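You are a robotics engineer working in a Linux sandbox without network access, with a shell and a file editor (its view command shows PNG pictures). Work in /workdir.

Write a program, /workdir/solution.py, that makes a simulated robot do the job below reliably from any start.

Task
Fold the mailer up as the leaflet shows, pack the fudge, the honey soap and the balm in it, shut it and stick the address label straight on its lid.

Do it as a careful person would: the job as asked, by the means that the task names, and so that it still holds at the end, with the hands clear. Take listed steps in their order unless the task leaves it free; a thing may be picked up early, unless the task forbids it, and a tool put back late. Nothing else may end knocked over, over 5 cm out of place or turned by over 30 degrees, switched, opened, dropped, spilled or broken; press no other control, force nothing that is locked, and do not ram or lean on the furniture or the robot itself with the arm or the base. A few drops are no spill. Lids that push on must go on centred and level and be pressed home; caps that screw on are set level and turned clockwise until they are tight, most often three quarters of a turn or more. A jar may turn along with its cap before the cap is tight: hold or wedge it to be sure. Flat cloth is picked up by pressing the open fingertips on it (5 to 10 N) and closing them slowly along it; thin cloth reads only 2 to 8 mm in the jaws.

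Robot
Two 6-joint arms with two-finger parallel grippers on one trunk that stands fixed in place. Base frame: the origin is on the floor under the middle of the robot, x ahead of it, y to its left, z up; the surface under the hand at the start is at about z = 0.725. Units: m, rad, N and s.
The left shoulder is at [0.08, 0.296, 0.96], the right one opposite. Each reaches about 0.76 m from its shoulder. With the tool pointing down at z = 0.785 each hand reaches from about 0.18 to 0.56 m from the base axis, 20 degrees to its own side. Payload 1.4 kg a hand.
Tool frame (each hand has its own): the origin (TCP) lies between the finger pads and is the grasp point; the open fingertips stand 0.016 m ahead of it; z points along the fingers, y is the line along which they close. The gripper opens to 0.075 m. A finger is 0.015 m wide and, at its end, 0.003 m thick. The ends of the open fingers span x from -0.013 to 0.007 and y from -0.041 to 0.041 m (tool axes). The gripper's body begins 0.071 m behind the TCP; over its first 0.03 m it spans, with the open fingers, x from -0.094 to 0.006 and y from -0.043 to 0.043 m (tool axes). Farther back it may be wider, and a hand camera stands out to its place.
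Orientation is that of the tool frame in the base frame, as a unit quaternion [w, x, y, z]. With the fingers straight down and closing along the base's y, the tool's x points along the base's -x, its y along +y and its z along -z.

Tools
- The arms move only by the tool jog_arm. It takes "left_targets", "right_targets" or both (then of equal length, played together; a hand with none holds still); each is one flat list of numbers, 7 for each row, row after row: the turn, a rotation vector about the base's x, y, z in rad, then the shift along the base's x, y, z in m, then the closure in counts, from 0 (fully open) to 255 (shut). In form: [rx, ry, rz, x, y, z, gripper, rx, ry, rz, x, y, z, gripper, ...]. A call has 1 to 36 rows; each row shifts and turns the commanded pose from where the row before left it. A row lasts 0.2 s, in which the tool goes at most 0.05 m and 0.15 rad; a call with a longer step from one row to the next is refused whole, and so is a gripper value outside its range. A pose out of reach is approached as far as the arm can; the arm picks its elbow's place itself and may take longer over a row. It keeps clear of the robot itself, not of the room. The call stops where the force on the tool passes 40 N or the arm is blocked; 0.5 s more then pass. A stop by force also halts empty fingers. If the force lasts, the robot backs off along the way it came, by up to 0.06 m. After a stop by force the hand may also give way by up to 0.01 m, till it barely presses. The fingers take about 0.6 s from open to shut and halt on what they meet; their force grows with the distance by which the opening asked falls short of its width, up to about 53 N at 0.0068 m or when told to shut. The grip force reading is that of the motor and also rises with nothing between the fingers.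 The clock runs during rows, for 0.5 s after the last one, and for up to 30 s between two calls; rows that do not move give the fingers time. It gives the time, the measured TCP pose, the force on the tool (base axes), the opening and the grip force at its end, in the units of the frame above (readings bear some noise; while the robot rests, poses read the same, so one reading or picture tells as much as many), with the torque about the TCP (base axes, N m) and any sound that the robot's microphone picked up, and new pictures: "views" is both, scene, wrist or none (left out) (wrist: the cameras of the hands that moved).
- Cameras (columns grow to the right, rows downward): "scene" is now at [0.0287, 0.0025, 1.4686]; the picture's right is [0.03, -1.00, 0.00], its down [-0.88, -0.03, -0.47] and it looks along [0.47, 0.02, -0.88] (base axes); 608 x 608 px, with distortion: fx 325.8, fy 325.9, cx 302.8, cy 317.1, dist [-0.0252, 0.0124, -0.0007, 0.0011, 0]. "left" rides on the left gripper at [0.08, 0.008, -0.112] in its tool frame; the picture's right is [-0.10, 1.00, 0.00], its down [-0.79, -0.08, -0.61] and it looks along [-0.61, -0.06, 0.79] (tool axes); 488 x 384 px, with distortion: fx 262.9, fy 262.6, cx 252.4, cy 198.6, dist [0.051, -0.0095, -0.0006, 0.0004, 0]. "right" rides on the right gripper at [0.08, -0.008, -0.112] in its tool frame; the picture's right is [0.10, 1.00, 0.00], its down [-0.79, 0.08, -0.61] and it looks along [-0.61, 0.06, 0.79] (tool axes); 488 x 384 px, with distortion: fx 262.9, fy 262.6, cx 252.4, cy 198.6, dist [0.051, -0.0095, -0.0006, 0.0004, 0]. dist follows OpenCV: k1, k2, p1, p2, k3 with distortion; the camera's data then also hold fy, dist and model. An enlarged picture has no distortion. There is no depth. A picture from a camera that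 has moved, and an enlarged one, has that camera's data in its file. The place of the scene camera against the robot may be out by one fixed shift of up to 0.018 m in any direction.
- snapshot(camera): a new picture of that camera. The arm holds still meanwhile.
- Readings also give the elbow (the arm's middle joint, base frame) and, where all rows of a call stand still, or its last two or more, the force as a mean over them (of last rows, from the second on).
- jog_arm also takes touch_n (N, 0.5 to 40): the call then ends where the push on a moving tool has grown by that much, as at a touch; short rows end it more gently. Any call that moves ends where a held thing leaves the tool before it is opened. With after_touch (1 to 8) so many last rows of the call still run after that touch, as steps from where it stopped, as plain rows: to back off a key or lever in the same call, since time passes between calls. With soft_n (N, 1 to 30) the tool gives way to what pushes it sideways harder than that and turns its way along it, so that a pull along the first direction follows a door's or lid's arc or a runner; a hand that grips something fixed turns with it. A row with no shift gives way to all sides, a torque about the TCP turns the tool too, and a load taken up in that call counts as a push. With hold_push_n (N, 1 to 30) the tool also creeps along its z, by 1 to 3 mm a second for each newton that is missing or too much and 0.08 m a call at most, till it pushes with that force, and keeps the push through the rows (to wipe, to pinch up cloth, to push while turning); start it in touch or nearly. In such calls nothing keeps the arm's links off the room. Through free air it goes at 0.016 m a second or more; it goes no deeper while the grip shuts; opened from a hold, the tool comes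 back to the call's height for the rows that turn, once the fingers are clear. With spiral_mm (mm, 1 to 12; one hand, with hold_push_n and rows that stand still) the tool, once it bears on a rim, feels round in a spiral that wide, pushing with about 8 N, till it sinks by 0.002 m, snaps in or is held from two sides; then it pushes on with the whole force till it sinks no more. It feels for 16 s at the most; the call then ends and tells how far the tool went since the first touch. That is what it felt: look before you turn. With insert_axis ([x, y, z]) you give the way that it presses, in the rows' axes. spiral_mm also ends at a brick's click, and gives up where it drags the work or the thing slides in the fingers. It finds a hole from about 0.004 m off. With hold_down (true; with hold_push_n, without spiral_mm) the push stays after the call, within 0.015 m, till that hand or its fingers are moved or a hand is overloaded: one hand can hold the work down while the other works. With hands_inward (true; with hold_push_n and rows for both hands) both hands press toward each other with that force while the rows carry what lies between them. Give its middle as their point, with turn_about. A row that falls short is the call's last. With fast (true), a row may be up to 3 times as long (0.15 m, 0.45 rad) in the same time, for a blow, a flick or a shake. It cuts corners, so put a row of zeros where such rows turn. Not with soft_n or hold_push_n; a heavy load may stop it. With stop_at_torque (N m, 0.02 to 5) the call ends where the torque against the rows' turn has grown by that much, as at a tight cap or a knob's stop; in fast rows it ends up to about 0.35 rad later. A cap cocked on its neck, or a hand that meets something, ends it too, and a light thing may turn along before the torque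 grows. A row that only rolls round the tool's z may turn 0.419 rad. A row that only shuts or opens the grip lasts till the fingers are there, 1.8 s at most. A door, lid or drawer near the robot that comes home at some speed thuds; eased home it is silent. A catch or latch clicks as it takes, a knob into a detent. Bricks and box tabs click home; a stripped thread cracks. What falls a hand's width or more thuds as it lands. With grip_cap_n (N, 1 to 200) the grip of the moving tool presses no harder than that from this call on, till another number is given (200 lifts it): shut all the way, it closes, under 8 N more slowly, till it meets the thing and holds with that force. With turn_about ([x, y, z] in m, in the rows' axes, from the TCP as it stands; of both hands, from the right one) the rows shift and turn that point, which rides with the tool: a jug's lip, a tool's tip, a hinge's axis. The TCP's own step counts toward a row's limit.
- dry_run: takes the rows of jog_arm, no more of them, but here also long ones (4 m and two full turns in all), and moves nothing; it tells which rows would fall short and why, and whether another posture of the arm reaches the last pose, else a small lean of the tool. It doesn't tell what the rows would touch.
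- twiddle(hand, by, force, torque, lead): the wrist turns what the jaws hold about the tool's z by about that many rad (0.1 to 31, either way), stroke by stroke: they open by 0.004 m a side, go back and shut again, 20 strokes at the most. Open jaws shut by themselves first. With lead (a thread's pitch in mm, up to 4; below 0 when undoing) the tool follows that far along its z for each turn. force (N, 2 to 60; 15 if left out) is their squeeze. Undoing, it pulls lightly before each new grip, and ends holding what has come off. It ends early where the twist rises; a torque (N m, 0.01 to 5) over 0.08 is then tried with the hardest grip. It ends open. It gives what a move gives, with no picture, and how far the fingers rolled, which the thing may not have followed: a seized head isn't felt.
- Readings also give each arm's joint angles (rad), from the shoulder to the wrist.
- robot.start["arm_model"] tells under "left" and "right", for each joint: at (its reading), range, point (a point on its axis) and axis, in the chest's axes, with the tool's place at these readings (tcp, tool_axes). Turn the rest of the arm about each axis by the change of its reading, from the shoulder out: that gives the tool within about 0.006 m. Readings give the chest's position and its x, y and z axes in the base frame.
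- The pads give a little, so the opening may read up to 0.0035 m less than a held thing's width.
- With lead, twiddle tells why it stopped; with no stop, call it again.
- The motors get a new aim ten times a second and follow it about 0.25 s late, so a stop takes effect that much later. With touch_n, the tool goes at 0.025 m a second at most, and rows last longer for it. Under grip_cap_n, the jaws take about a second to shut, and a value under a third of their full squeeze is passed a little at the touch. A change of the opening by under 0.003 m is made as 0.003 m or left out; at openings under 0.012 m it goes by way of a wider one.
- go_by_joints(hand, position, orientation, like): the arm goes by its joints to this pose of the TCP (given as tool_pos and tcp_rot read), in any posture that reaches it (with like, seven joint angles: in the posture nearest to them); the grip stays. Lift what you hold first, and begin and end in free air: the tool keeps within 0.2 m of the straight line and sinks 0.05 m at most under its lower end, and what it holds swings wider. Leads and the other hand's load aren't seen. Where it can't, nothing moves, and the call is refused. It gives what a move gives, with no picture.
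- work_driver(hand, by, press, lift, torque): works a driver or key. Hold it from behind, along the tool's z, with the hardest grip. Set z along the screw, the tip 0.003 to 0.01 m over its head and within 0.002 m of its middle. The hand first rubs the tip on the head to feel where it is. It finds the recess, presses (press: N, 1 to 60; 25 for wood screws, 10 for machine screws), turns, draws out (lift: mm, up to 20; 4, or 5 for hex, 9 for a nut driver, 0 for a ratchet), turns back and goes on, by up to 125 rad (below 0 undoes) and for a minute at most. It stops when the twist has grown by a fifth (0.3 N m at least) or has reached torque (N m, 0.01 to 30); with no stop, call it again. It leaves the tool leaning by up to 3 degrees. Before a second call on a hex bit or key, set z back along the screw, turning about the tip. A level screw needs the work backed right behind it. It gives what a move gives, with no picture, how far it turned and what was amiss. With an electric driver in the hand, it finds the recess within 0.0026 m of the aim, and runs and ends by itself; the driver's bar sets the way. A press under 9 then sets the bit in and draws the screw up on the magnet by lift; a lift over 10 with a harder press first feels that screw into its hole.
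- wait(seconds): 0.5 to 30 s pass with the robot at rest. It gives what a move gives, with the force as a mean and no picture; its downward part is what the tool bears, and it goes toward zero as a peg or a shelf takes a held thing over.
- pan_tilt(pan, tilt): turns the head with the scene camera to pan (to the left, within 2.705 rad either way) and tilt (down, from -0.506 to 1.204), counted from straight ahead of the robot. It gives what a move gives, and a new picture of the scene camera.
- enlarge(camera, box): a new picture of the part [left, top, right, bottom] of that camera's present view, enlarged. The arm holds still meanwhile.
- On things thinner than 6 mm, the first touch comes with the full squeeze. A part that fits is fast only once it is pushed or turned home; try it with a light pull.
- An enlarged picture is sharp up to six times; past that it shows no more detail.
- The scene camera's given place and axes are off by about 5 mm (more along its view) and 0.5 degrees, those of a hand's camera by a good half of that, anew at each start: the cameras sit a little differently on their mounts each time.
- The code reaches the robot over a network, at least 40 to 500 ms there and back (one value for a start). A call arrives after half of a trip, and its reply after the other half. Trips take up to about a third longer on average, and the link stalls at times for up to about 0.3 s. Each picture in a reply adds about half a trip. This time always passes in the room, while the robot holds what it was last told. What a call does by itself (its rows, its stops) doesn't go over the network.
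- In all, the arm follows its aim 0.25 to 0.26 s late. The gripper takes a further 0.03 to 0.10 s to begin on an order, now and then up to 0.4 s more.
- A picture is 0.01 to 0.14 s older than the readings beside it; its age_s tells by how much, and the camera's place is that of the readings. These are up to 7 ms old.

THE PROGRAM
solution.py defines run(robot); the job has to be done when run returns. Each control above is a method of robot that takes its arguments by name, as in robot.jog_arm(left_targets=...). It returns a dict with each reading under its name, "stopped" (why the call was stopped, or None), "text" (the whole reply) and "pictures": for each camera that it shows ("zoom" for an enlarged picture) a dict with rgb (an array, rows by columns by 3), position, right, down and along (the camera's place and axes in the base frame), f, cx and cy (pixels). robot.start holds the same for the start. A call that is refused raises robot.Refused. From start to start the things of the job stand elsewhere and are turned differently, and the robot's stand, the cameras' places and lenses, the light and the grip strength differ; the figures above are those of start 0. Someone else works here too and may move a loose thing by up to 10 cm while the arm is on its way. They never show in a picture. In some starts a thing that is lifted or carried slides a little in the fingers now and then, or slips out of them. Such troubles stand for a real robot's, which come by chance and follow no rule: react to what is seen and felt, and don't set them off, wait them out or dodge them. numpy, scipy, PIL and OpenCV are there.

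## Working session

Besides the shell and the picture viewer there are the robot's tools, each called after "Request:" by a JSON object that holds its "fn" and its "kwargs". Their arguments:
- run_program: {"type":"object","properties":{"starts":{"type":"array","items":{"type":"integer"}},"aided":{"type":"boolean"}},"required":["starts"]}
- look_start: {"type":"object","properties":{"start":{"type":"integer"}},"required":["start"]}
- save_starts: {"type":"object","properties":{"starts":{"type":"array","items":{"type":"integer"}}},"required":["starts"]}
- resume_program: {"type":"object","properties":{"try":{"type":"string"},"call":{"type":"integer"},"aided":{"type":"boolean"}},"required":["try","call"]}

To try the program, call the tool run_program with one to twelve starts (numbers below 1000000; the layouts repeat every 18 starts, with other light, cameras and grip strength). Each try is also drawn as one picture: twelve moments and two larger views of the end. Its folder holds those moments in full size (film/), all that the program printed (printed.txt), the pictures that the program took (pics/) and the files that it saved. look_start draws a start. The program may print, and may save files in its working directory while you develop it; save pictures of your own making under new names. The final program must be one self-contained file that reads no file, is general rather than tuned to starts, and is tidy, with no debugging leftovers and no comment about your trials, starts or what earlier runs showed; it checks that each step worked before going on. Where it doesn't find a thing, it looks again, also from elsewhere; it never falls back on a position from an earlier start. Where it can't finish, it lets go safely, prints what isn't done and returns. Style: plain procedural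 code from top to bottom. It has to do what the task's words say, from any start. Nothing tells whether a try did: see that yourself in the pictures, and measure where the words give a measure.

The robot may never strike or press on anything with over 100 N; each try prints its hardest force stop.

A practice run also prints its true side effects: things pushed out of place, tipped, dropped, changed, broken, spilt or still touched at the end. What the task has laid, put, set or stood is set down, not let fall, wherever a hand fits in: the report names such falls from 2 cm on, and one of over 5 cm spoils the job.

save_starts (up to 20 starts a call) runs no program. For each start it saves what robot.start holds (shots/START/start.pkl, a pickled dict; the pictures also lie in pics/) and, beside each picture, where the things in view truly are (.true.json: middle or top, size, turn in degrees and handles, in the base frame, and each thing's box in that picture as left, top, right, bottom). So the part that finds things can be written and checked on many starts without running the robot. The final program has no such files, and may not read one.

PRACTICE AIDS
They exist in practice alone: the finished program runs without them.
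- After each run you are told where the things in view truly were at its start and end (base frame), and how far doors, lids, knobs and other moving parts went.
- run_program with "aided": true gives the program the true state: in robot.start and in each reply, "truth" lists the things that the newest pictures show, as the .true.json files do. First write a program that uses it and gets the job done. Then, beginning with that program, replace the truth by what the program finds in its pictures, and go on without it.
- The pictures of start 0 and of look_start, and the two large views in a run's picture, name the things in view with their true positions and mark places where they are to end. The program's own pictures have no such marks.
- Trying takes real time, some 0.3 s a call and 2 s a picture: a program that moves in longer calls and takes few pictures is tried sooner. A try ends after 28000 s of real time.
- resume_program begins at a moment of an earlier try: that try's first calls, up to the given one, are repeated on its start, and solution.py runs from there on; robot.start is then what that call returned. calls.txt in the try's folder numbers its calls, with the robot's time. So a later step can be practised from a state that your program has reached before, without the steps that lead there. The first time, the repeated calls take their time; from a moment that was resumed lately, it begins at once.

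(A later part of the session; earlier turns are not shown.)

```bash
cd /workdir && wc -l src/*.py
```

```text
  132 src/10_base.py
  168 src/20_arm.py
   70 src/30_cam.py
   40 src/35_model.py
  113 src/40_blank.py
  128 src/45_track.py
   93 src/46_things.py
  216 src/48_route.py
   80 src/50_start.py
  211 src/60_handling.py
  356 src/70_fold.py
  179 src/78_pack.py
   53 src/80_shut.py
   79 src/90_label.py
  135 src/95_job.py
 2053 total
```

```bash
cd /workdir && cat src/10_base.py src/20_arm.py src/35_model.py
```

```text
"""Fold a roll-end mailer, pack it, shut it and label it.

Poses are 4x4 matrices. Lengths are in millimetres and angles in degrees, except at the robot's interface.
The mailer's frame lies under the middle of its floor: u towards the lid, v to the left, w up.
"""
import contextlib
import itertools
import re

import cv2
import numpy as np
from scipy.ndimage import map_coordinates
from scipy.spatial import cKDTree

SIDES = ("left", "right")
SIGN = {"left": 1, "right": -1}
OTHER = {"left": "right", "right": "left"}
TABLE = 725.0
TIP = 16.0
OPEN = 75.0
JOINTS = [0, 1, 3, 4, 5, 6]
STIFFNESS = np.array([500, 500, 350, 18, 13, 11.0])
X, Y, Z = np.eye(3)
S = {}


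class Failed(Exception):
    """A step did not work."""


def expect(condition, complaint):
    if not condition:
        raise Failed(complaint)


# ---------------------------------------------------------------- geometry

def vec(*a):
    return np.array(a, float)


def unit(v):
    v = np.asarray(v, float)
    return v / np.linalg.norm(v, axis=-1, keepdims=True)


def rodrigues(w):
    return cv2.Rodrigues(np.asarray(w, float))[0]


def rotvec(R):
    w = 0.5 * vec(R[2, 1] - R[1, 2], R[0, 2] - R[2, 0], R[1, 0] - R[0, 1])
    s, c = np.linalg.norm(w), 0.5 * (R[0, 0] + R[1, 1] + R[2, 2] - 1)
    if s < 1e-6:
        return w if c > 0 else cv2.Rodrigues(np.ascontiguousarray(R[:3, :3]))[0].ravel()
    return w * np.arctan2(s, c) / s


def pose(R=None, p=(0, 0, 0)):
    T = np.eye(4)
    if R is not None:
        T[:3, :3] = R[:3, :3]
    T[:3, 3] = p
    return T


def shift(*p):
    return pose(None, p if len(p) == 3 else p[0])


def turn(axis, degrees, about=(0, 0, 0)):
    R = rodrigues(unit(axis) * np.radians(degrees))
    return pose(R, about - R @ np.asarray(about, float))


def twist(x):
    return pose(rodrigues(x[:3]), x[3:6])


def inv(T):
    return pose(T[:3, :3].T, -T[:3, :3].T @ T[:3, 3])


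def apply(T, points):
    return np.asarray(points, float) @ T[:3, :3].T + T[:3, 3]


def squared_up(R):
    u, _, vt = np.linalg.svd(np.asarray(R, float))
    return u @ vt


def blend(A, B, s):
    R = rodrigues(s * rotvec(B[:3, :3] @ A[:3, :3].T)) @ A[:3, :3]
    return pose(R, A[:3, 3] + s * (B[:3, 3] - A[:3, 3]))


def gap(A, B):
    """Distance (mm) and angle (degrees) between two poses."""
    return np.linalg.norm(A[:3, 3] - B[:3, 3]), np.degrees(np.linalg.norm(rotvec(A[:3, :3] @ B[:3, :3].T)))


def heading(T):
    return np.degrees(np.arctan2(T[1, 0], T[0, 0]))


def wrap(degrees, period=360.0):
    return (degrees + period / 2) % period - period / 2


def hand(p, yaw=0.0, pitch=0.0, roll=0.0):
    """Pose of the fingertips at p. With no angles they point down and the hand's camera is on the -x side.

    yaw turns the hand about the vertical, pitch swings the tips away from the camera's side,
    roll swings them to the hand's left.
    """
    down = pose(np.diag([-1.0, 1.0, -1.0]))
    return shift(p) @ turn(Z, yaw) @ turn(Y, -pitch) @ turn(X, roll) @ down


def gauss_newton(residuals, x, steps, rounds=6):
    """Least squares with numeric derivatives; returns the solution and its normal matrix."""
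    x = np.array(x, float)
    for _ in range(rounds):
        r = residuals(x)
        J = np.stack([(residuals(x + d) - r) / s for d, s in zip(np.diag(steps), steps)], 1)
        x -= np.linalg.solve(J.T @ J, J.T @ r)
    return x, J.T @ J


def up(height, T):
    return shift(0, 0, height) @ T


# ---------------------------------------------------------------- arms

def read_arm(start, side):
    """Kinematic model of an arm. Its tool point is the middle of the fingertips."""
    m = start["arm_model"][side]
    chest = 1e3 * np.array(start["chest position"])
    tcp = pose(squared_up(np.array(m["tool_axes"]).T), 1e3 * np.array(m["tcp"]) + chest)
    arm = {"at": np.array(m["at"])[JOINTS], "range": np.array(m["range"])[JOINTS],
           "point": 1e3 * np.array(m["point"])[JOINTS] + chest, "axis": unit(np.array(m["axis"])[JOINTS]),
           "tip": tcp @ shift(0, 0, TIP), "error": np.zeros(18), "views": [], "width": OPEN, "lost": False, "load": []}
    arm["eye"] = inv(arm["tip"]) @ given_camera(start["pictures"][side])
    arm["aim"] = np.array(start[side + "_joint angles"])[JOINTS]
    arm["sent"] = read_tcp(start, side)
    return arm


def read_tcp(reply, side):
    w, *v = reply[side + "_tcp_rot"]
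    n = np.linalg.norm(v)
    return pose(rodrigues(np.array(v) / n * 2 * np.arctan2(n, w)), 1e3 * np.array(reply[side + "_tool_pos"]))


def chain(arm, q):
    """Fingertip pose, joint points and joint axes of the nominal arm."""
    R, t, points, axes = np.eye(3), np.zeros(3), [], []
    for point, axis, angle in zip(arm["point"], arm["axis"], q - arm["at"]):
        points.append(R @ point + t)
        axes.append(R @ axis)
        R = R @ rodrigues(axis * angle)
        t = points[-1] - R @ point
    return pose(R, t) @ arm["tip"], np.array(points), np.array(axes)


def mount(arm, error):
    return shift(arm["point"][0]) @ twist(error[6:12]) @ shift(-arm["point"][0])


def true_tip(arm, q, error=None):
    error = arm["error"] if error is None else error
    return mount(arm, error) @ chain(arm, q + error[:6])[0]


def true_eye(arm, q, error=None):
    error = arm["error"] if error is None else error
    return true_tip(arm, q, error) @ arm["eye"] @ twist(error[12:])


def solve(arm, T, q=None):
    """Joint readings that truly bring the fingertips to T, and how far (mm) they fall short."""
    offset = arm["error"][:6]
    goal = inv(mount(arm, arm["error"])) @ T
    q = np.array(arm["aim"] if q is None else q)
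    low, high = arm["range"].T + [[0.02], [-0.02]]
    for _ in range(40):
        now, points, axes = chain(arm, q + offset)
        e = np.r_[goal[:3, 3] - now[:3, 3], 150 * rotvec(goal[:3, :3] @ now[:3, :3].T)]
        if np.linalg.norm(e) < 0.02:
            break
        J = np.vstack([np.cross(axes, now[:3, 3] - points).T, 150 * axes.T])
        step = J.T @ np.linalg.solve(J @ J.T + 25 * np.eye(6), e)
        q = np.clip(q + step * min(1, 0.4 / np.abs(step).max()), low, high)
    return q, np.linalg.norm(e)


def joints(side):
    return np.array(S["reply"][side + "_joint angles"])[JOINTS] if S["robot"] else S[side]["aim"]


def tip(side):
    """Where the fingertips truly are."""
    return true_tip(S[side], joints(side))


def aim(side):
    """Where the fingertips were last told to be."""
    return true_tip(S[side], S[side]["aim"])


def opening(side):
    return 1e3 * S["reply"][side + "_gripper_width"]


def force(side):
    return np.array(S["reply"][side + "_contact_force"])


def posture(side, T):
    """Joint readings for a pose, in the arm's usual posture; None where it is out of reach."""
    q, short = solve(S[side], T, S[side]["at"])
    return q if short < 0.5 else None


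def place_and_width(item, place, width):
    """A path's items are poses (reached in a straight line), joint readings, openings, or pairs of a place and an opening."""
    return item if isinstance(item, tuple) else (place, item) if np.isscalar(item) else (item, width)


def waypoints(side, path, speed):
    """Cuts a path into rows of joint readings and opening, beginning with the present ones."""
    arm = S[side]
    T, width, q = aim(side), arm["width"], arm["aim"]
    rows = [np.r_[q, width]]
    for item in path:
        place, goal_width = place_and_width(item, T, width)
        by_joints, start = place.ndim == 1, q
        goal = true_tip(arm, place) if by_joints else place
        far, angle = gap(T, goal)
        if by_joints:
            passed = [true_tip(arm, start + s * (place - start)) for s in np.linspace(0, 1, 9)]
            far, angle = 8 * np.max([gap(A, B) for A, B in zip(passed, passed[1:])], 0)
        count = max(1, int(np.ceil(max(far / (0.2 * speed), angle / min(8.0, 0.2 * speed), abs(goal_width - width) / 25) - 1e-3)))
        for s in np.arange(1, count + 1) / count:
            q, short = (start + s * (place - start), 0) if by_joints else solve(arm, blend(T, goal, s), q)
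            expect(short < 8, f"the {side} hand cannot reach {np.round(goal[:3, 3])}")
            rows.append(np.r_[q, width + (goal_width - width) * s])
        T, width = goal, goal_width
    return np.array(rows)


def targets(side, rows):
    """The robot's relative rows for these joint readings and openings."""
    arm, flat = S[side], []
    for row in rows:
        T = chain(arm, row[:6])[0] @ shift(0, 0, -TIP)
        w, d = rotvec(T[:3, :3] @ arm["sent"][:3, :3].T), (T[:3, 3] - arm["sent"][:3, 3]) / 1e3
        w, d = w * min(1, 0.149 / (np.linalg.norm(w) + 1e-9)), d * min(1, 0.0498 / (np.linalg.norm(d) + 1e-9))
        arm["sent"] = pose(rodrigues(w) @ arm["sent"][:3, :3], arm["sent"][:3, 3] + 1e3 * d)
        arm["aim"], arm["width"] = row[:6], row[6]
        flat += [*map(float, w), *map(float, d), float(np.clip(255 * (1 - row[6] / OPEN), 0, 255))]
    return flat


def move(paths, speed=150.0, settle=0, **options):
    """Plays a path for one hand or both ({side: path}); the shorter one is stretched to end with the other.

    A call that is cut short leaves the robot's command where the hand is. Where that came only from easing a pinch, the rest is played on.
    """
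    if not S["robot"]:
        return mime(paths)
    plans = {side: waypoints(side, paths.get(side, ()), speed) for side in SIDES}
    count = max(len(rows) for rows in plans.values()) - 1
    shares = np.r_[np.arange(1, count + 1) / count, np.ones(settle)]
    plans = {side: np.stack([np.interp(shares, np.linspace(0, 1, len(rows)), column) for column in rows.T], 1) for side, rows in plans.items()}
    moving, first, stops = list(paths), 0, 0
    while (left := len(shares) - first) > 0:
        size = int(np.ceil(left / np.ceil(left / 36)))
        reply = S["reply"] = S["robot"].jog_arm(**options, **{side + "_targets": targets(side, plans[side][first:first + size]) for side in moving})
        S["clicks"] += reply["text"].count("click")
        if reply["stopped"]:
            row = re.search(r"row (\d+)", reply["stopped"])
            moving, size, stops = SIDES, int(row[1]) - 1 if row else size - 1, stops + 1
        if reply["stopped"] or any("out of reach" in key for key in reply):
            for side in moving:
                S[side].update(aim=joints(side), sent=chain(S[side], joints(side))[0] @ shift(0, 0, -TIP), lost=True)
        if reply["stopped"]:
            expect("left the tool" in reply["stopped"] and stops < 3 and not S["left"]["load"], reply["stopped"])
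        first += size


def go(side, *path, **options):
    move({side: path}, **options)


def pause(seconds):
    if S["robot"]:
        S["reply"] = S["robot"].wait(seconds=seconds)


# ---------------------------------------------------------------- the mailer's panels and creases

CARD = 3.0
HALF_PANELS = {  # parent, crease's axis, a point on it, outline of the left half or left panel on the flat blank
    "floor": (None, Y, (0, 0), [(-56.5, 0), (-56.5, 93.4), (56.5, 93.4), (56.5, 0)]),
    "front": ("floor", Y, (-56.5, 0), [(-108.2, 0), (-111.3, 7.4), (-118.7, 10.5), (-118.7, 90.3), (-56.5, 90.3), (-56.5, 0)]),
    "back": ("floor", -Y, (56.5, 0), [(56.5, 0), (56.5, 90.3), (119.06, 90.3), (119.06, 0)]),
    "lid": ("back", -Y, (119.06, 0), [(119.06, 0), (119.06, 83.6), (228.6, 83.6), (228.6, 0)]),
    "tuck": ("lid", -Y, (228.6, 0), [(228.6, 0), (228.6, 77.6), (266, 77.6), (275, 75.2), (282.8, 68), (286, 60), (286, 0)]),
    "front ear": ("front", X, (0, 89.85), [(-116.9, 89.85), (-115, 117.8), (-101.8, 142.3), (-63.6, 142.3), (-59.8, 138.6), (-59.8, 89.85)]),
    "back ear": ("back", X, (0, 89.85), [(59.8, 89.85), (59.8, 138.6), (63.6, 142.3), (101.8, 142.3), (115, 117.8), (116.9, 89.85)]),
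    "wing": ("lid", X, (0, 82.1), [(122, 82.1), (126.6, 99.2), (133.8, 109.6), (143.9, 119), (156, 127.8), (169.2, 136.3),
                                   (203.8, 136.3), (223.2, 82.1)]),
    "outer": ("floor", X, (0, 93.4), [(-57.9, 93.4), (-57.9, 156.3), (57.9, 156.3), (57.9, 93.4)]),
    "top": ("outer", X, (0, 156.3), [(-53.8, 156.3), (-53.8, 163.1), (53.8, 163.1), (53.8, 156.3)]),
    "inner": ("top", X, (0, 163.1), [(-53.6, 163.1), (-50.9, 224), (50.9, 224), (53.6, 163.1)]),
}


def build_panels():
    panels = {}
    for name, (parent, axis, (u, v), half) in HALF_PANELS.items():
        half = np.array(half, float)
        if v == 0:
            panels[name] = (parent, axis, vec(u, 0, CARD / 2), np.vstack([half, half[-2:0:-1] * [1, -1]]))
        for side in SIDES if v else ():
            above = parent if parent in panels else f"{side} {parent}"
            panels[f"{side} {name}"] = (above, SIGN[side] * axis, vec(0, SIGN[side] * v, CARD / 2), (half * [1, SIGN[side]])[::SIGN[side]])
    return panels


PANELS = build_panels()


def panel_pose(name, angles):
    """Carries points of a panel from the flat blank to their place in the mailer's frame."""
    parent, axis, point, _ = PANELS[name]
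    return np.eye(4) if parent is None else panel_pose(parent, angles) @ turn(axis, angles.get(name, 0.0), point)
```

```bash
cd /workdir && cat src/30_cam.py src/40_blank.py src/45_track.py src/46_things.py
```

```text
# ---------------------------------------------------------------- cameras

def given_camera(picture):
    axes = np.stack([picture["right"], picture["down"], picture["along"]], 1)
    return pose(squared_up(axes), 1e3 * np.array(picture["position"]))


def view_of(picture, camera):
    """A picture with its lens, the best known pose of its camera and a measure of yellowness."""
    rgb = picture["rgb"][..., :3].astype(np.float32)
    view = {"rgb": rgb, "camera": camera, "f": vec(picture["f"], picture.get("fy") or picture["f"]),
            "centre": vec(picture["cx"], picture["cy"]), "dist": picture.get("dist"),
            "yellow": (np.minimum(rgb[..., 0], rgb[..., 1]) - rgb[..., 2]) / (rgb.sum(-1) + 20)}
    if camera == "scene":
        view["pose"] = S["scene"] @ given_camera(picture)
    else:
        view["joints"] = joints(camera)
        view["pose"] = true_eye(S[camera], view["joints"])
    return view


def snapshot(camera):
    return view_of(S["robot"].snapshot(camera=camera)["pictures"][camera], camera)


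def close_up(points, margin=10.0):
    """An enlarged scene picture that holds these points."""
    spots = project(S["overview"], points)
    middle, half = (spots.max(0) + spots.min(0)) / 2, max(51, (spots.max(0) - spots.min(0)).max() / 2 + margin)
    size = S["overview"]["rgb"].shape[0]
    half = min(half, size / 2 - 1)
    middle = np.clip(middle, half, size - 1 - half)
    box = [int(v) for v in (*(middle - half), *(middle + half))]
    return view_of(S["robot"].enlarge(camera="scene", box=box)["pictures"]["zoom"], "scene")


def project(view, points, camera_pose=None):
    c = apply(inv(view["pose"] if camera_pose is None else camera_pose), points)
    depth = np.maximum(c[..., 2], 1.0)
    x, y = c[..., 0] / depth, c[..., 1] / depth
    if view["dist"] is not None:
        k1, k2, p1, p2, k3 = view["dist"]
        r2 = np.minimum(x * x + y * y, 3.0)
        k = 1 + r2 * (k1 + r2 * (k2 + r2 * k3))
        x, y = x * k + 2 * p1 * x * y + p2 * (r2 + 2 * x * x), y * k + p1 * (r2 + 2 * y * y) + 2 * p2 * x * y
    return np.stack([x, y], -1) * view["f"] + view["centre"]


def sample(image, spots, order=1):
    return map_coordinates(image, [spots[..., 1], spots[..., 0]], order=order, mode="constant")


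def from_above(view, image, frame, xs, ys):
    """The image as it lies on the x-y plane of a frame: rows go with xs, columns with ys."""
    x, y = np.meshgrid(xs, ys, indexing="ij")
    spots = project(view, apply(frame, np.stack([x, y, 0 * x], -1))).astype(np.float32)
    return cv2.remap(image, spots[..., 0], spots[..., 1], cv2.INTER_LINEAR)


def unhidden(view):
    """1 where the picture shows the room, 0 at its rim and behind the shut fingers of its own hand."""
    mask = np.zeros(view["rgb"].shape[:2], np.uint8)
    mask[3:-3, 3:-3] = 1
    if view["camera"] != "scene":
        own = [(235, 148), (210, 200), (165, 250), (160, 275), (90, 285), (90, 384), (445, 384), (445, 285),
               (345, 270), (335, 240), (290, 195), (270, 148)]
        cv2.fillPoly(mask, [np.array(own)], 0)
    return mask


# ---------------------------------------------------------------- the flat blank, and calibration against it

RIM = [  # free edges of the left half, clockwise as seen from above
    [(-118.7, 10.5), (-118.7, 90.3)],
    [(-116.9, 90.3), (-115.0, 117.8), (-101.8, 142.3), (-63.6, 142.3), (-59.8, 138.6)],
    [(-57.9, 145), (-57.9, 157)],
    [(-53.8, 158), (-50.9, 224.0), (-42, 224.0)], [(-18, 224.0), (18, 224.0)], [(42, 224.0), (50.9, 224.0), (53.8, 158)],
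    [(57.9, 157), (57.9, 145)],
    [(59.8, 138.6), (63.6, 142.3), (101.8, 142.3), (115.3, 117.8), (116.8, 95)],
    [(126.6, 99.2), (133.8, 109.6), (143.9, 119), (156, 127.8), (169.2, 136.3), (203.8, 136.3), (222.7, 83.6)],
    [(231, 77.6), (266, 77.6), (275, 75.2), (282.8, 68), (286, 60), (286, 0)],
]
SLOTS = [[(u, 84.6), (u + 24, 84.6), (u + 24, 89.4), (u, 89.4), (u, 84.6)] for u in (-42, 18)]


def edge_points(lines, spacing=3.0):
    """Points along the edges of both halves of the blank's top face, with their outward normals."""
    points, normals = [], []
    for line in lines:
        for a, b in zip(np.array(line[:-1], float), np.array(line[1:], float)):
            count = max(1, int(np.linalg.norm(b - a) / spacing))
            du, dv = unit(b - a)
            for u, v in a + np.outer((np.arange(count) + 0.5) / count, b - a):
                points += [(u, v, CARD), (u, -v, CARD)]
                normals += [(-dv, du, 0), (-dv, -du, 0)]
    return np.array(points), np.array(normals)


def find_edges(view, points, normals, tangents, reach, camera_pose=None):
    """Looks across each model edge for the step from card to background.

    Gives the spots found, the edges' normals in the picture and which of them were found.
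    """
    spots = project(view, points, camera_pose)
    along = unit(project(view, points + tangents, camera_pose) - spots + 1e-9)
    across = np.stack([-along[:, 1], along[:, 0]], 1)
    across *= np.sign(((project(view, points + normals, camera_pose) - spots) * across).sum(1))[:, None]
    s = np.arange(-reach - 2, reach + 2.01, 0.5)
    lines = spots[:, None] + across[:, None] * s[None, :, None]
    warmth = sample(view["rgb"][..., 0] - view["rgb"][..., 2], lines)
    yellow, free = sample(view["yellow"], lines), sample(unhidden(view), lines, 0)
    step, s = warmth[:, 2:-6] - warmth[:, 6:-2], s[4:-4]
    valid = step * (yellow[:, :-8] > 0.15) * (yellow[:, 8:] < 0.1) * free[:, :-8] * free[:, 8:]
    best = (np.minimum(valid, 60) * np.exp(-0.5 * (s / reach) ** 2) if reach > 6 else valid).argmax(1)
    each, inner = np.arange(len(best)), np.clip(best, 1, len(s) - 2)
    a, b, c = (step[each, inner + k] for k in (-1, 0, 1))
    offset = s[inner] + 0.5 * np.clip(0.5 * (a - c) / np.minimum(a - 2 * b + c, -1e-3), -1, 1)
    return spots + across * offset[:, None], across, (valid[each, best] > 15) & (best == inner)


def locate_camera(view, blank, reaches=(40, 30, 20, 12, 8, 5, 3, 3)):
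    """The camera's pose from the outline of the flat blank, with its weight matrix; None if it does not fit."""
    points, normals = edge_points(RIM + SLOTS)
    points, normals = apply(blank, points), normals @ blank[:3, :3].T
    tangents, T = np.cross(normals, Z), view["pose"]
    for reach in reaches:
        spots, across, found = find_edges(view, points, normals, tangents, reach, T)
        if found.sum() < 60:
            return None
        stiff = vec(55, 55, 55, 0.3, 0.3, 0.3) * reach if reach > 6 else np.full(6, 1e-3)
        for _ in range(3):
            def miss(x):
                return ((project(view, points[found], T @ twist(x)) - spots[found]) * across[found]).sum(1)
            r = miss(np.zeros(6))
            weight = 1 / np.sqrt(1 + (r / max(0.5, (reach - 2) / 4)) ** 2)
            x, H = gauss_newton(lambda x: np.r_[weight * miss(x), stiff * x], np.zeros(6), [1e-5] * 3 + [1e-2] * 3, 1)
            T = T @ twist(x)
    return (T, H) if np.mean(np.abs(r) < 1.0) > 0.75 else None


def blank_mask(us, vs):
    half = np.array([p for line in RIM for p in line])
    outline = np.vstack([half, half[::-1] * [1, -1]])
    mask = np.zeros((len(us), len(vs)), np.float32)
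    cells = np.stack([(outline[:, 1] - vs[0]) / (vs[1] - vs[0]), (outline[:, 0] - us[0]) / (us[1] - us[0])], 1)
    cv2.fillPoly(mask, [np.round(cells * 16).astype(np.int32)], 1.0, shift=4)
    return mask


def search_blank(view):
    """The flat blank's pose on the table, by trying its shape in every direction; None if it is not in sight."""
    us, vs = np.arange(-150, 316, 4.0), np.arange(-256, 257, 4.0)
    shape = 2 * blank_mask(us, vs) - 1
    card = (view["yellow"] > 0.17).astype(np.float32)
    xs = np.arange(-600, 601, 4.0)
    best = (0.0, None)
    for angle in range(-90, 91, 3):
        frame = shift(400, 0, TABLE) @ turn(Z, angle)
        score = cv2.matchTemplate(from_above(view, card, frame @ shift(0, 0, CARD), xs, xs), shape, cv2.TM_CCORR)
        i, j = np.unravel_index(score.argmax(), score.shape)
        if score[i, j] > best[0]:
            best = (score[i, j], frame @ shift(xs[i] - us[0], xs[j] - vs[0], 0))
    return best[1] if best[0] > 0.6 * (shape > 0).sum() else None


def fit_arm(side):
    """Joint offsets, mount error and camera error that explain the hand camera's views of the blank."""
    arm = S[side]
    spread = np.r_[[0.04] * 6, [0.012] * 3, 25, 25, 6, [0.005] * 3, [2.5] * 3]
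    slack = np.diag([0.002] * 3 + [0.6] * 3) ** 2
    weights = [np.linalg.inv(np.linalg.cholesky(2 * np.linalg.inv(H) + slack)) for _, _, H in arm["views"]]

    def misses(error):
        deltas = [inv(T) @ true_eye(arm, q, error) for q, T, _ in arm["views"]]
        return np.array([W @ np.r_[rotvec(D), D[:3, 3]] for W, D in zip(weights, deltas)])

    trust = np.ones((len(weights), 1))
    for _ in range(3):
        arm["error"], _ = gauss_newton(lambda e: np.r_[(trust * misses(e)).ravel(), e / spread], arm["error"], spread * 1e-3, 2)
        sizes = np.linalg.norm(misses(arm["error"]), axis=1, keepdims=True)
        trust = 1 / np.sqrt(1 + (sizes / 5) ** 2)


# ---------------------------------------------------------------- following the mailer as it is folded

def rim_samples(outline, spacing=5.0):
    """Points along a panel's outline on both faces, with the outline's direction at each."""
    points, tangents = [], []
    for a, b in zip(outline, np.roll(outline, -1, 0)):
        count = int(np.linalg.norm(b - a) / spacing)
        for k in range(count):
            points += [(*(a + (b - a) * (k + 0.5) / count), w) for w in (0.0, CARD)]
            tangents += [(*unit(b - a), 0.0)] * 2
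    return np.array(points), np.array(tangents)


RIMS = {name: rim_samples(panel[3]) for name, panel in PANELS.items()}


def corners(name, box, angles):
    outline = PANELS[name][3]
    return apply(box @ panel_pose(name, angles), [(*p, w) for w in (0.0, CARD) for p in outline])


def silhouette(view, box, angles):
    mask = np.zeros(view["yellow"].shape, np.uint8)
    for name in PANELS:
        hull = cv2.convexHull(np.clip(project(view, corners(name, box, angles)), -4000, 4000).astype(np.float32))
        cv2.fillConvexPoly(mask, np.round(hull * 16).astype(np.int32), 1, shift=4)
    return mask


def placed_rims(box, angles):
    poses = {name: box @ panel_pose(name, angles) for name in PANELS}
    points = np.vstack([apply(poses[name], RIMS[name][0]) for name in PANELS])
    tangents = np.vstack([RIMS[name][1] @ poses[name][:3, :3].T for name in PANELS])
    middles = np.vstack([[apply(poses[name], RIMS[name][0].mean(0))] * len(RIMS[name][0]) for name in PANELS])
    return points, tangents, unit(points - middles)


def fit_mailer(view, box, angles, loose, reaches=(30, 20, 12, 8, 5, 3, 3)):
    """The pose, and the crease angles named in loose (with their spreads), that match the card's silhouette."""
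    names = list(loose)
    spread = np.r_[20, 20, 8, [loose[name] for name in names]]

    def state(x):
        return box @ shift(x[0], x[1], 0) @ turn(Z, x[2]), {**angles, **{n: angles.get(n, 0.0) + d for n, d in zip(names, x[3:])}}

    x = np.zeros(len(spread))
    for reach in reaches:
        points, tangents, outward = placed_rims(*state(x))
        spots, across, found = find_edges(view, points, outward, tangents, reach)
        model = project(view, points)
        rim = (sample(silhouette(view, *state(x)), model + 2.0 * across, 0) == 0) & (sample(unhidden(view), model, 0) == 1)
        found &= rim

        def miss(x):
            return ((project(view, placed_rims(*state(x))[0][found]) - spots[found]) * across[found]).sum(1)

        for _ in range(2):
            scale = max(0.7, (reach - 2) / 4)
            weight = 0.4 / scale / np.sqrt(1 + (miss(x) / scale) ** 2)
            x, _ = gauss_newton(lambda x: np.r_[weight * miss(x), x / spread], x, np.full(len(x), 0.01), 1)
    return state(x)


def mismatch(view, box, angles):
    """Card that is seen outside the model's silhouette and table that is seen inside it, as a share of the silhouette."""
    shape, rim = silhouette(view, box, angles), np.ones((7, 7), np.uint8)
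    card = (view["yellow"] > 0.2) & (cv2.dilate(shape, rim) == 0) & on_table(view)
    return (card.sum() + (colour(view, "teal")[cv2.erode(shape, rim) == 1] > 0.5).sum()) / max(1, shape.sum())


def on_table(view):
    """The pixels that show the table or what stands before it, but for the leaflet."""
    mask = np.zeros(view["yellow"].shape, np.uint8)
    table = np.c_[S["table"][:, 0], np.full(len(S["table"]), TABLE)]
    for points, value in ((table, 1), (S["things"].get("leaflet"), 0)):
        if points is not None:
            hull = cv2.convexHull(np.clip(project(view, points), -4000, 4000).astype(np.int32))
            cv2.fillConvexPoly(mask, hull, value)
            cv2.polylines(mask, [hull], True, 0, 25)
    return mask == 1


def search_mailer(view):
    """Where the mailer's present shape lies, after it has been moved a long way."""
    xs, best = np.arange(-420, 421, 4.0), (-np.inf, None)
    card = ((view["yellow"] > 0.2) & on_table(view)) - (colour(view, "teal") > 0.5).astype(np.float32)
    frame = shift(S["box"][:3, 3])
    flat = np.pad(from_above(view, card, frame, xs, xs), 40)
    for angle in range(-45, 46, 5):
        shape = from_above(view, silhouette(view, S["box"] @ turn(Z, angle), S["angles"]).astype(np.float32), frame, xs, xs)
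        score = cv2.matchTemplate(flat, shape, cv2.TM_CCORR)
        i, j = np.unravel_index(score.argmax(), score.shape)
        best = max(best, (score[i, j], shift(4.0 * (i - 40), 4.0 * (j - 40), 0) @ S["box"] @ turn(Z, angle)), key=lambda found: found[0])
    return best[1]


def locate_mailer(*others, **loose):
    """Updates the mailer's pose and creases from the scene camera. Where they fit badly, the other sets of angles are tried too."""
    def fitted(box, angles):
        spreads = {name: 8.0 for name, angle in angles.items() if angle and name not in S["firm"]}
        box, angles = fit_mailer(view, box, angles, {**spreads, **loose})
        return mismatch(view, box, angles), box, angles

    for search in (False, True):
        if search:
            S["box"] = search_mailer(snapshot("scene"))
        view = close_up(np.vstack([corners(name, S["box"], S["angles"]) for name in PANELS]), 16)
        best = fitted(S["box"], S["angles"])
        for other in others:
            if best[0] > 0.004:
                best = min(best, fitted(best[1], {**best[2], **other}), key=lambda found: found[0])
        print("   look", round(best[0], 4), search)  #D
        if best[0] < 0.06:
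            break
    _, S["box"], S["angles"] = best
    if best[0] > 0.01: overlay("look%d" % S["robot"].n, view)  #D


def look_at_mailer(*others, **loose):
    """As locate_mailer, within a step that cannot go on if the mailer has got away."""
    if not S["robot"]:
        return mind(S["box"])
    before = S["box"]
    locate_mailer(*others, **loose)
    far, angle = gap(before, S["box"])
    expect(far < 40 and angle < 20, "the mailer is not where it was")


# ---------------------------------------------------------------- finding the other things

THINGS = {  # colour, length, width, height of the top face, thickness of what has that colour
    "fudge": ("purple", 89, 47, 18, 18), "soap": ("green", 68, 43, 18, 18), "balm": ("white", 43, 43, 18, 0), "label": ("white", 85, 60, 75, 0)}
GRID = np.arange(100, 901, 2.0), np.arange(-700, 701, 2.0)


def colour(view, name):
    """How much (0 to 1) each pixel has this colour. White is judged against the table's brightness."""
    if name not in view:
        r, g, b = np.log(cv2.GaussianBlur(view["rgb"], (0, 0), 0.6) + 4).transpose(2, 0, 1)
        red, blue = r - g, b - g
        teal = np.minimum(-red - 0.15, blue + 0.2) / 0.1
        dim = np.median(r[teal > 0.5]) if np.mean(teal > 0.5) > 0.02 else np.percentile(r, 20)
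        view.update(purple=(np.minimum(red + 0.15, blue) - 0.1) / 0.12, green=(np.minimum(-red, -blue) - 0.08) / 0.15, teal=teal,
                    white=np.minimum((r - dim - 0.45) / 0.45, (0.38 - np.maximum(np.abs(red), np.abs(blue))) / 0.15))
    return np.clip(view[name], 0, 1)


def shape_of(name):
    _, length, width, top, thick = THINGS[name]
    around = np.radians(np.arange(0, 360, 15))
    outline = np.c_[np.cos(around), np.sin(around)] if length == width else np.array([(1, 1), (1, -1), (-1, -1), (-1, 1)])
    return np.array([(*p, w) for p in outline * (length / 2, width / 2) for w in (top, top - thick)])


def contrast(view, image, points, band):
    """How much more of the colour lies just inside the outline of these points than just outside it."""
    hull = cv2.convexHull(project(view, points).astype(np.float32))[:, 0]
    sides = np.roll(hull, -1, 0) - hull
    lengths = np.linalg.norm(sides, axis=1) + 1e-6
    spots = (hull + sides * np.linspace(0.08, 0.92, 9)[:, None, None, None]
             + (sides[:, ::-1] * (1, -1) / lengths[:, None]) * band * vec(-1, -0.4, 0.4, 1)[:, None, None])
    return np.nan_to_num(vec(0.5, 0.5, -0.5, -0.5) @ sample(image, spots)).mean(0) @ lengths / lengths.sum()


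def fit_thing(view, name, T, steps=(8, 4, 2, 1, 0.4)):
    """Shifts and turns a thing from T till its outline matches; gives the quality of the match and the pose.

    A hand's camera is near enough to tell its distance as well.
    """
    shape, image = shape_of(name), colour(view, THINGS[name][0])
    scale = np.linalg.norm(np.diff(project(view, apply(T, [(0, 0, 18), (0, 1, 18)])), axis=0))
    for step in steps:
        def rated(T):
            return contrast(view, image, apply(T, shape), max(1.5, 1.5 * step * scale, 1.5 * scale)), T

        axes = [X, Y] + [unit(apply(inv(T), view["pose"][:3, 3]) - shape.mean(0))] * (view["camera"] != "scene" and step < 4)
        tries = [shift(s * step * axis) for s in (1, -1) for axis in axes] + [turn(Z, s * 1.5 * step) for s in (1, -1) if name != "balm"]
        best = max((rated(T @ turn(Z, a)) for a in range(0, 180 if step == 8 and name != "balm" else 1, 15)), key=lambda found: found[0])
        while (better := max((rated(best[1] @ D) for D in tries), key=lambda found: found[0]))[0] > best[0] + 1e-4:
            best = better
        T = best[1]
    return best


def spot_thing(view, name):
    """The best match for a thing anywhere in a picture; None where there is none."""
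    tint, length, width, top, _ = THINGS[name]
    image = colour(view, tint)
    r = np.hypot(*np.meshgrid(*[np.arange(-70, 71, 2.0)] * 2))
    inner, outer = r < width / 2, np.abs(r - np.hypot(length, width * (length != width)) / 2 - 11) < 5
    flat = from_above(view, image, shift(0, 0, TABLE + top), *GRID)
    score = cv2.filter2D(flat, -1, (inner / inner.sum() - outer / outer.sum()).astype(np.float32))
    found = []
    while len(found) < 3 and score.max() > 0.3:
        i, j = np.unravel_index(score.argmax(), score.shape)
        found.append(fit_thing(view, name, shift(GRID[0][i], GRID[1][j], TABLE)))
        cv2.circle(score, (int(j), int(i)), 25, 0, -1)
    quality, T = max(found, key=lambda found: found[0], default=(0, None))
    return T if quality > 0.5 else None


def outlines(view, image):
    """Convex outlines on the table of the patches that have a colour, the largest first."""
    flat = from_above(view, image, shift(0, 0, TABLE), *GRID)
    flat = cv2.morphologyEx((flat > 0.5).astype(np.uint8), cv2.MORPH_OPEN, np.ones((5, 5), np.uint8))
    patches = sorted(cv2.findContours(flat, cv2.RETR_EXTERNAL, cv2.CHAIN_APPROX_SIMPLE)[0], key=cv2.contourArea, reverse=True)
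    return [np.c_[GRID[0][p[:, 0, 1]], GRID[1][p[:, 0, 0]]].astype(np.float32) for p in patches if cv2.contourArea(p) > 1500]


def survey_table(view):
    """Notes the part of the table that is in sight and the leaflet that stands on it."""
    S["table"] = cv2.convexHull(np.vstack(outlines(view, colour(view, "teal"))))
    for patch in outlines(view, colour(view, "white")):
        if abs(patch[:, 1].mean()) < 400 and patch[:, 0].mean() > 550:
            hull = cv2.approxPolyDP(cv2.convexHull(patch), 6, True)[:, 0]
            a, b = max(zip(hull, np.roll(hull, -1, 0)), key=lambda e: abs(e[0][1] - e[1][1]) - 1.5 * (e[0][0] + e[1][0]))
            foot = shift(*(a + b) / 2, TABLE) @ turn(Z, wrap(np.degrees(np.arctan2(*(b - a)[::-1])) - 90, 180))
            S["things"]["leaflet"] = block(foot @ turn(Y, 12), 0, np.linalg.norm(b - a), 280)
            return
```

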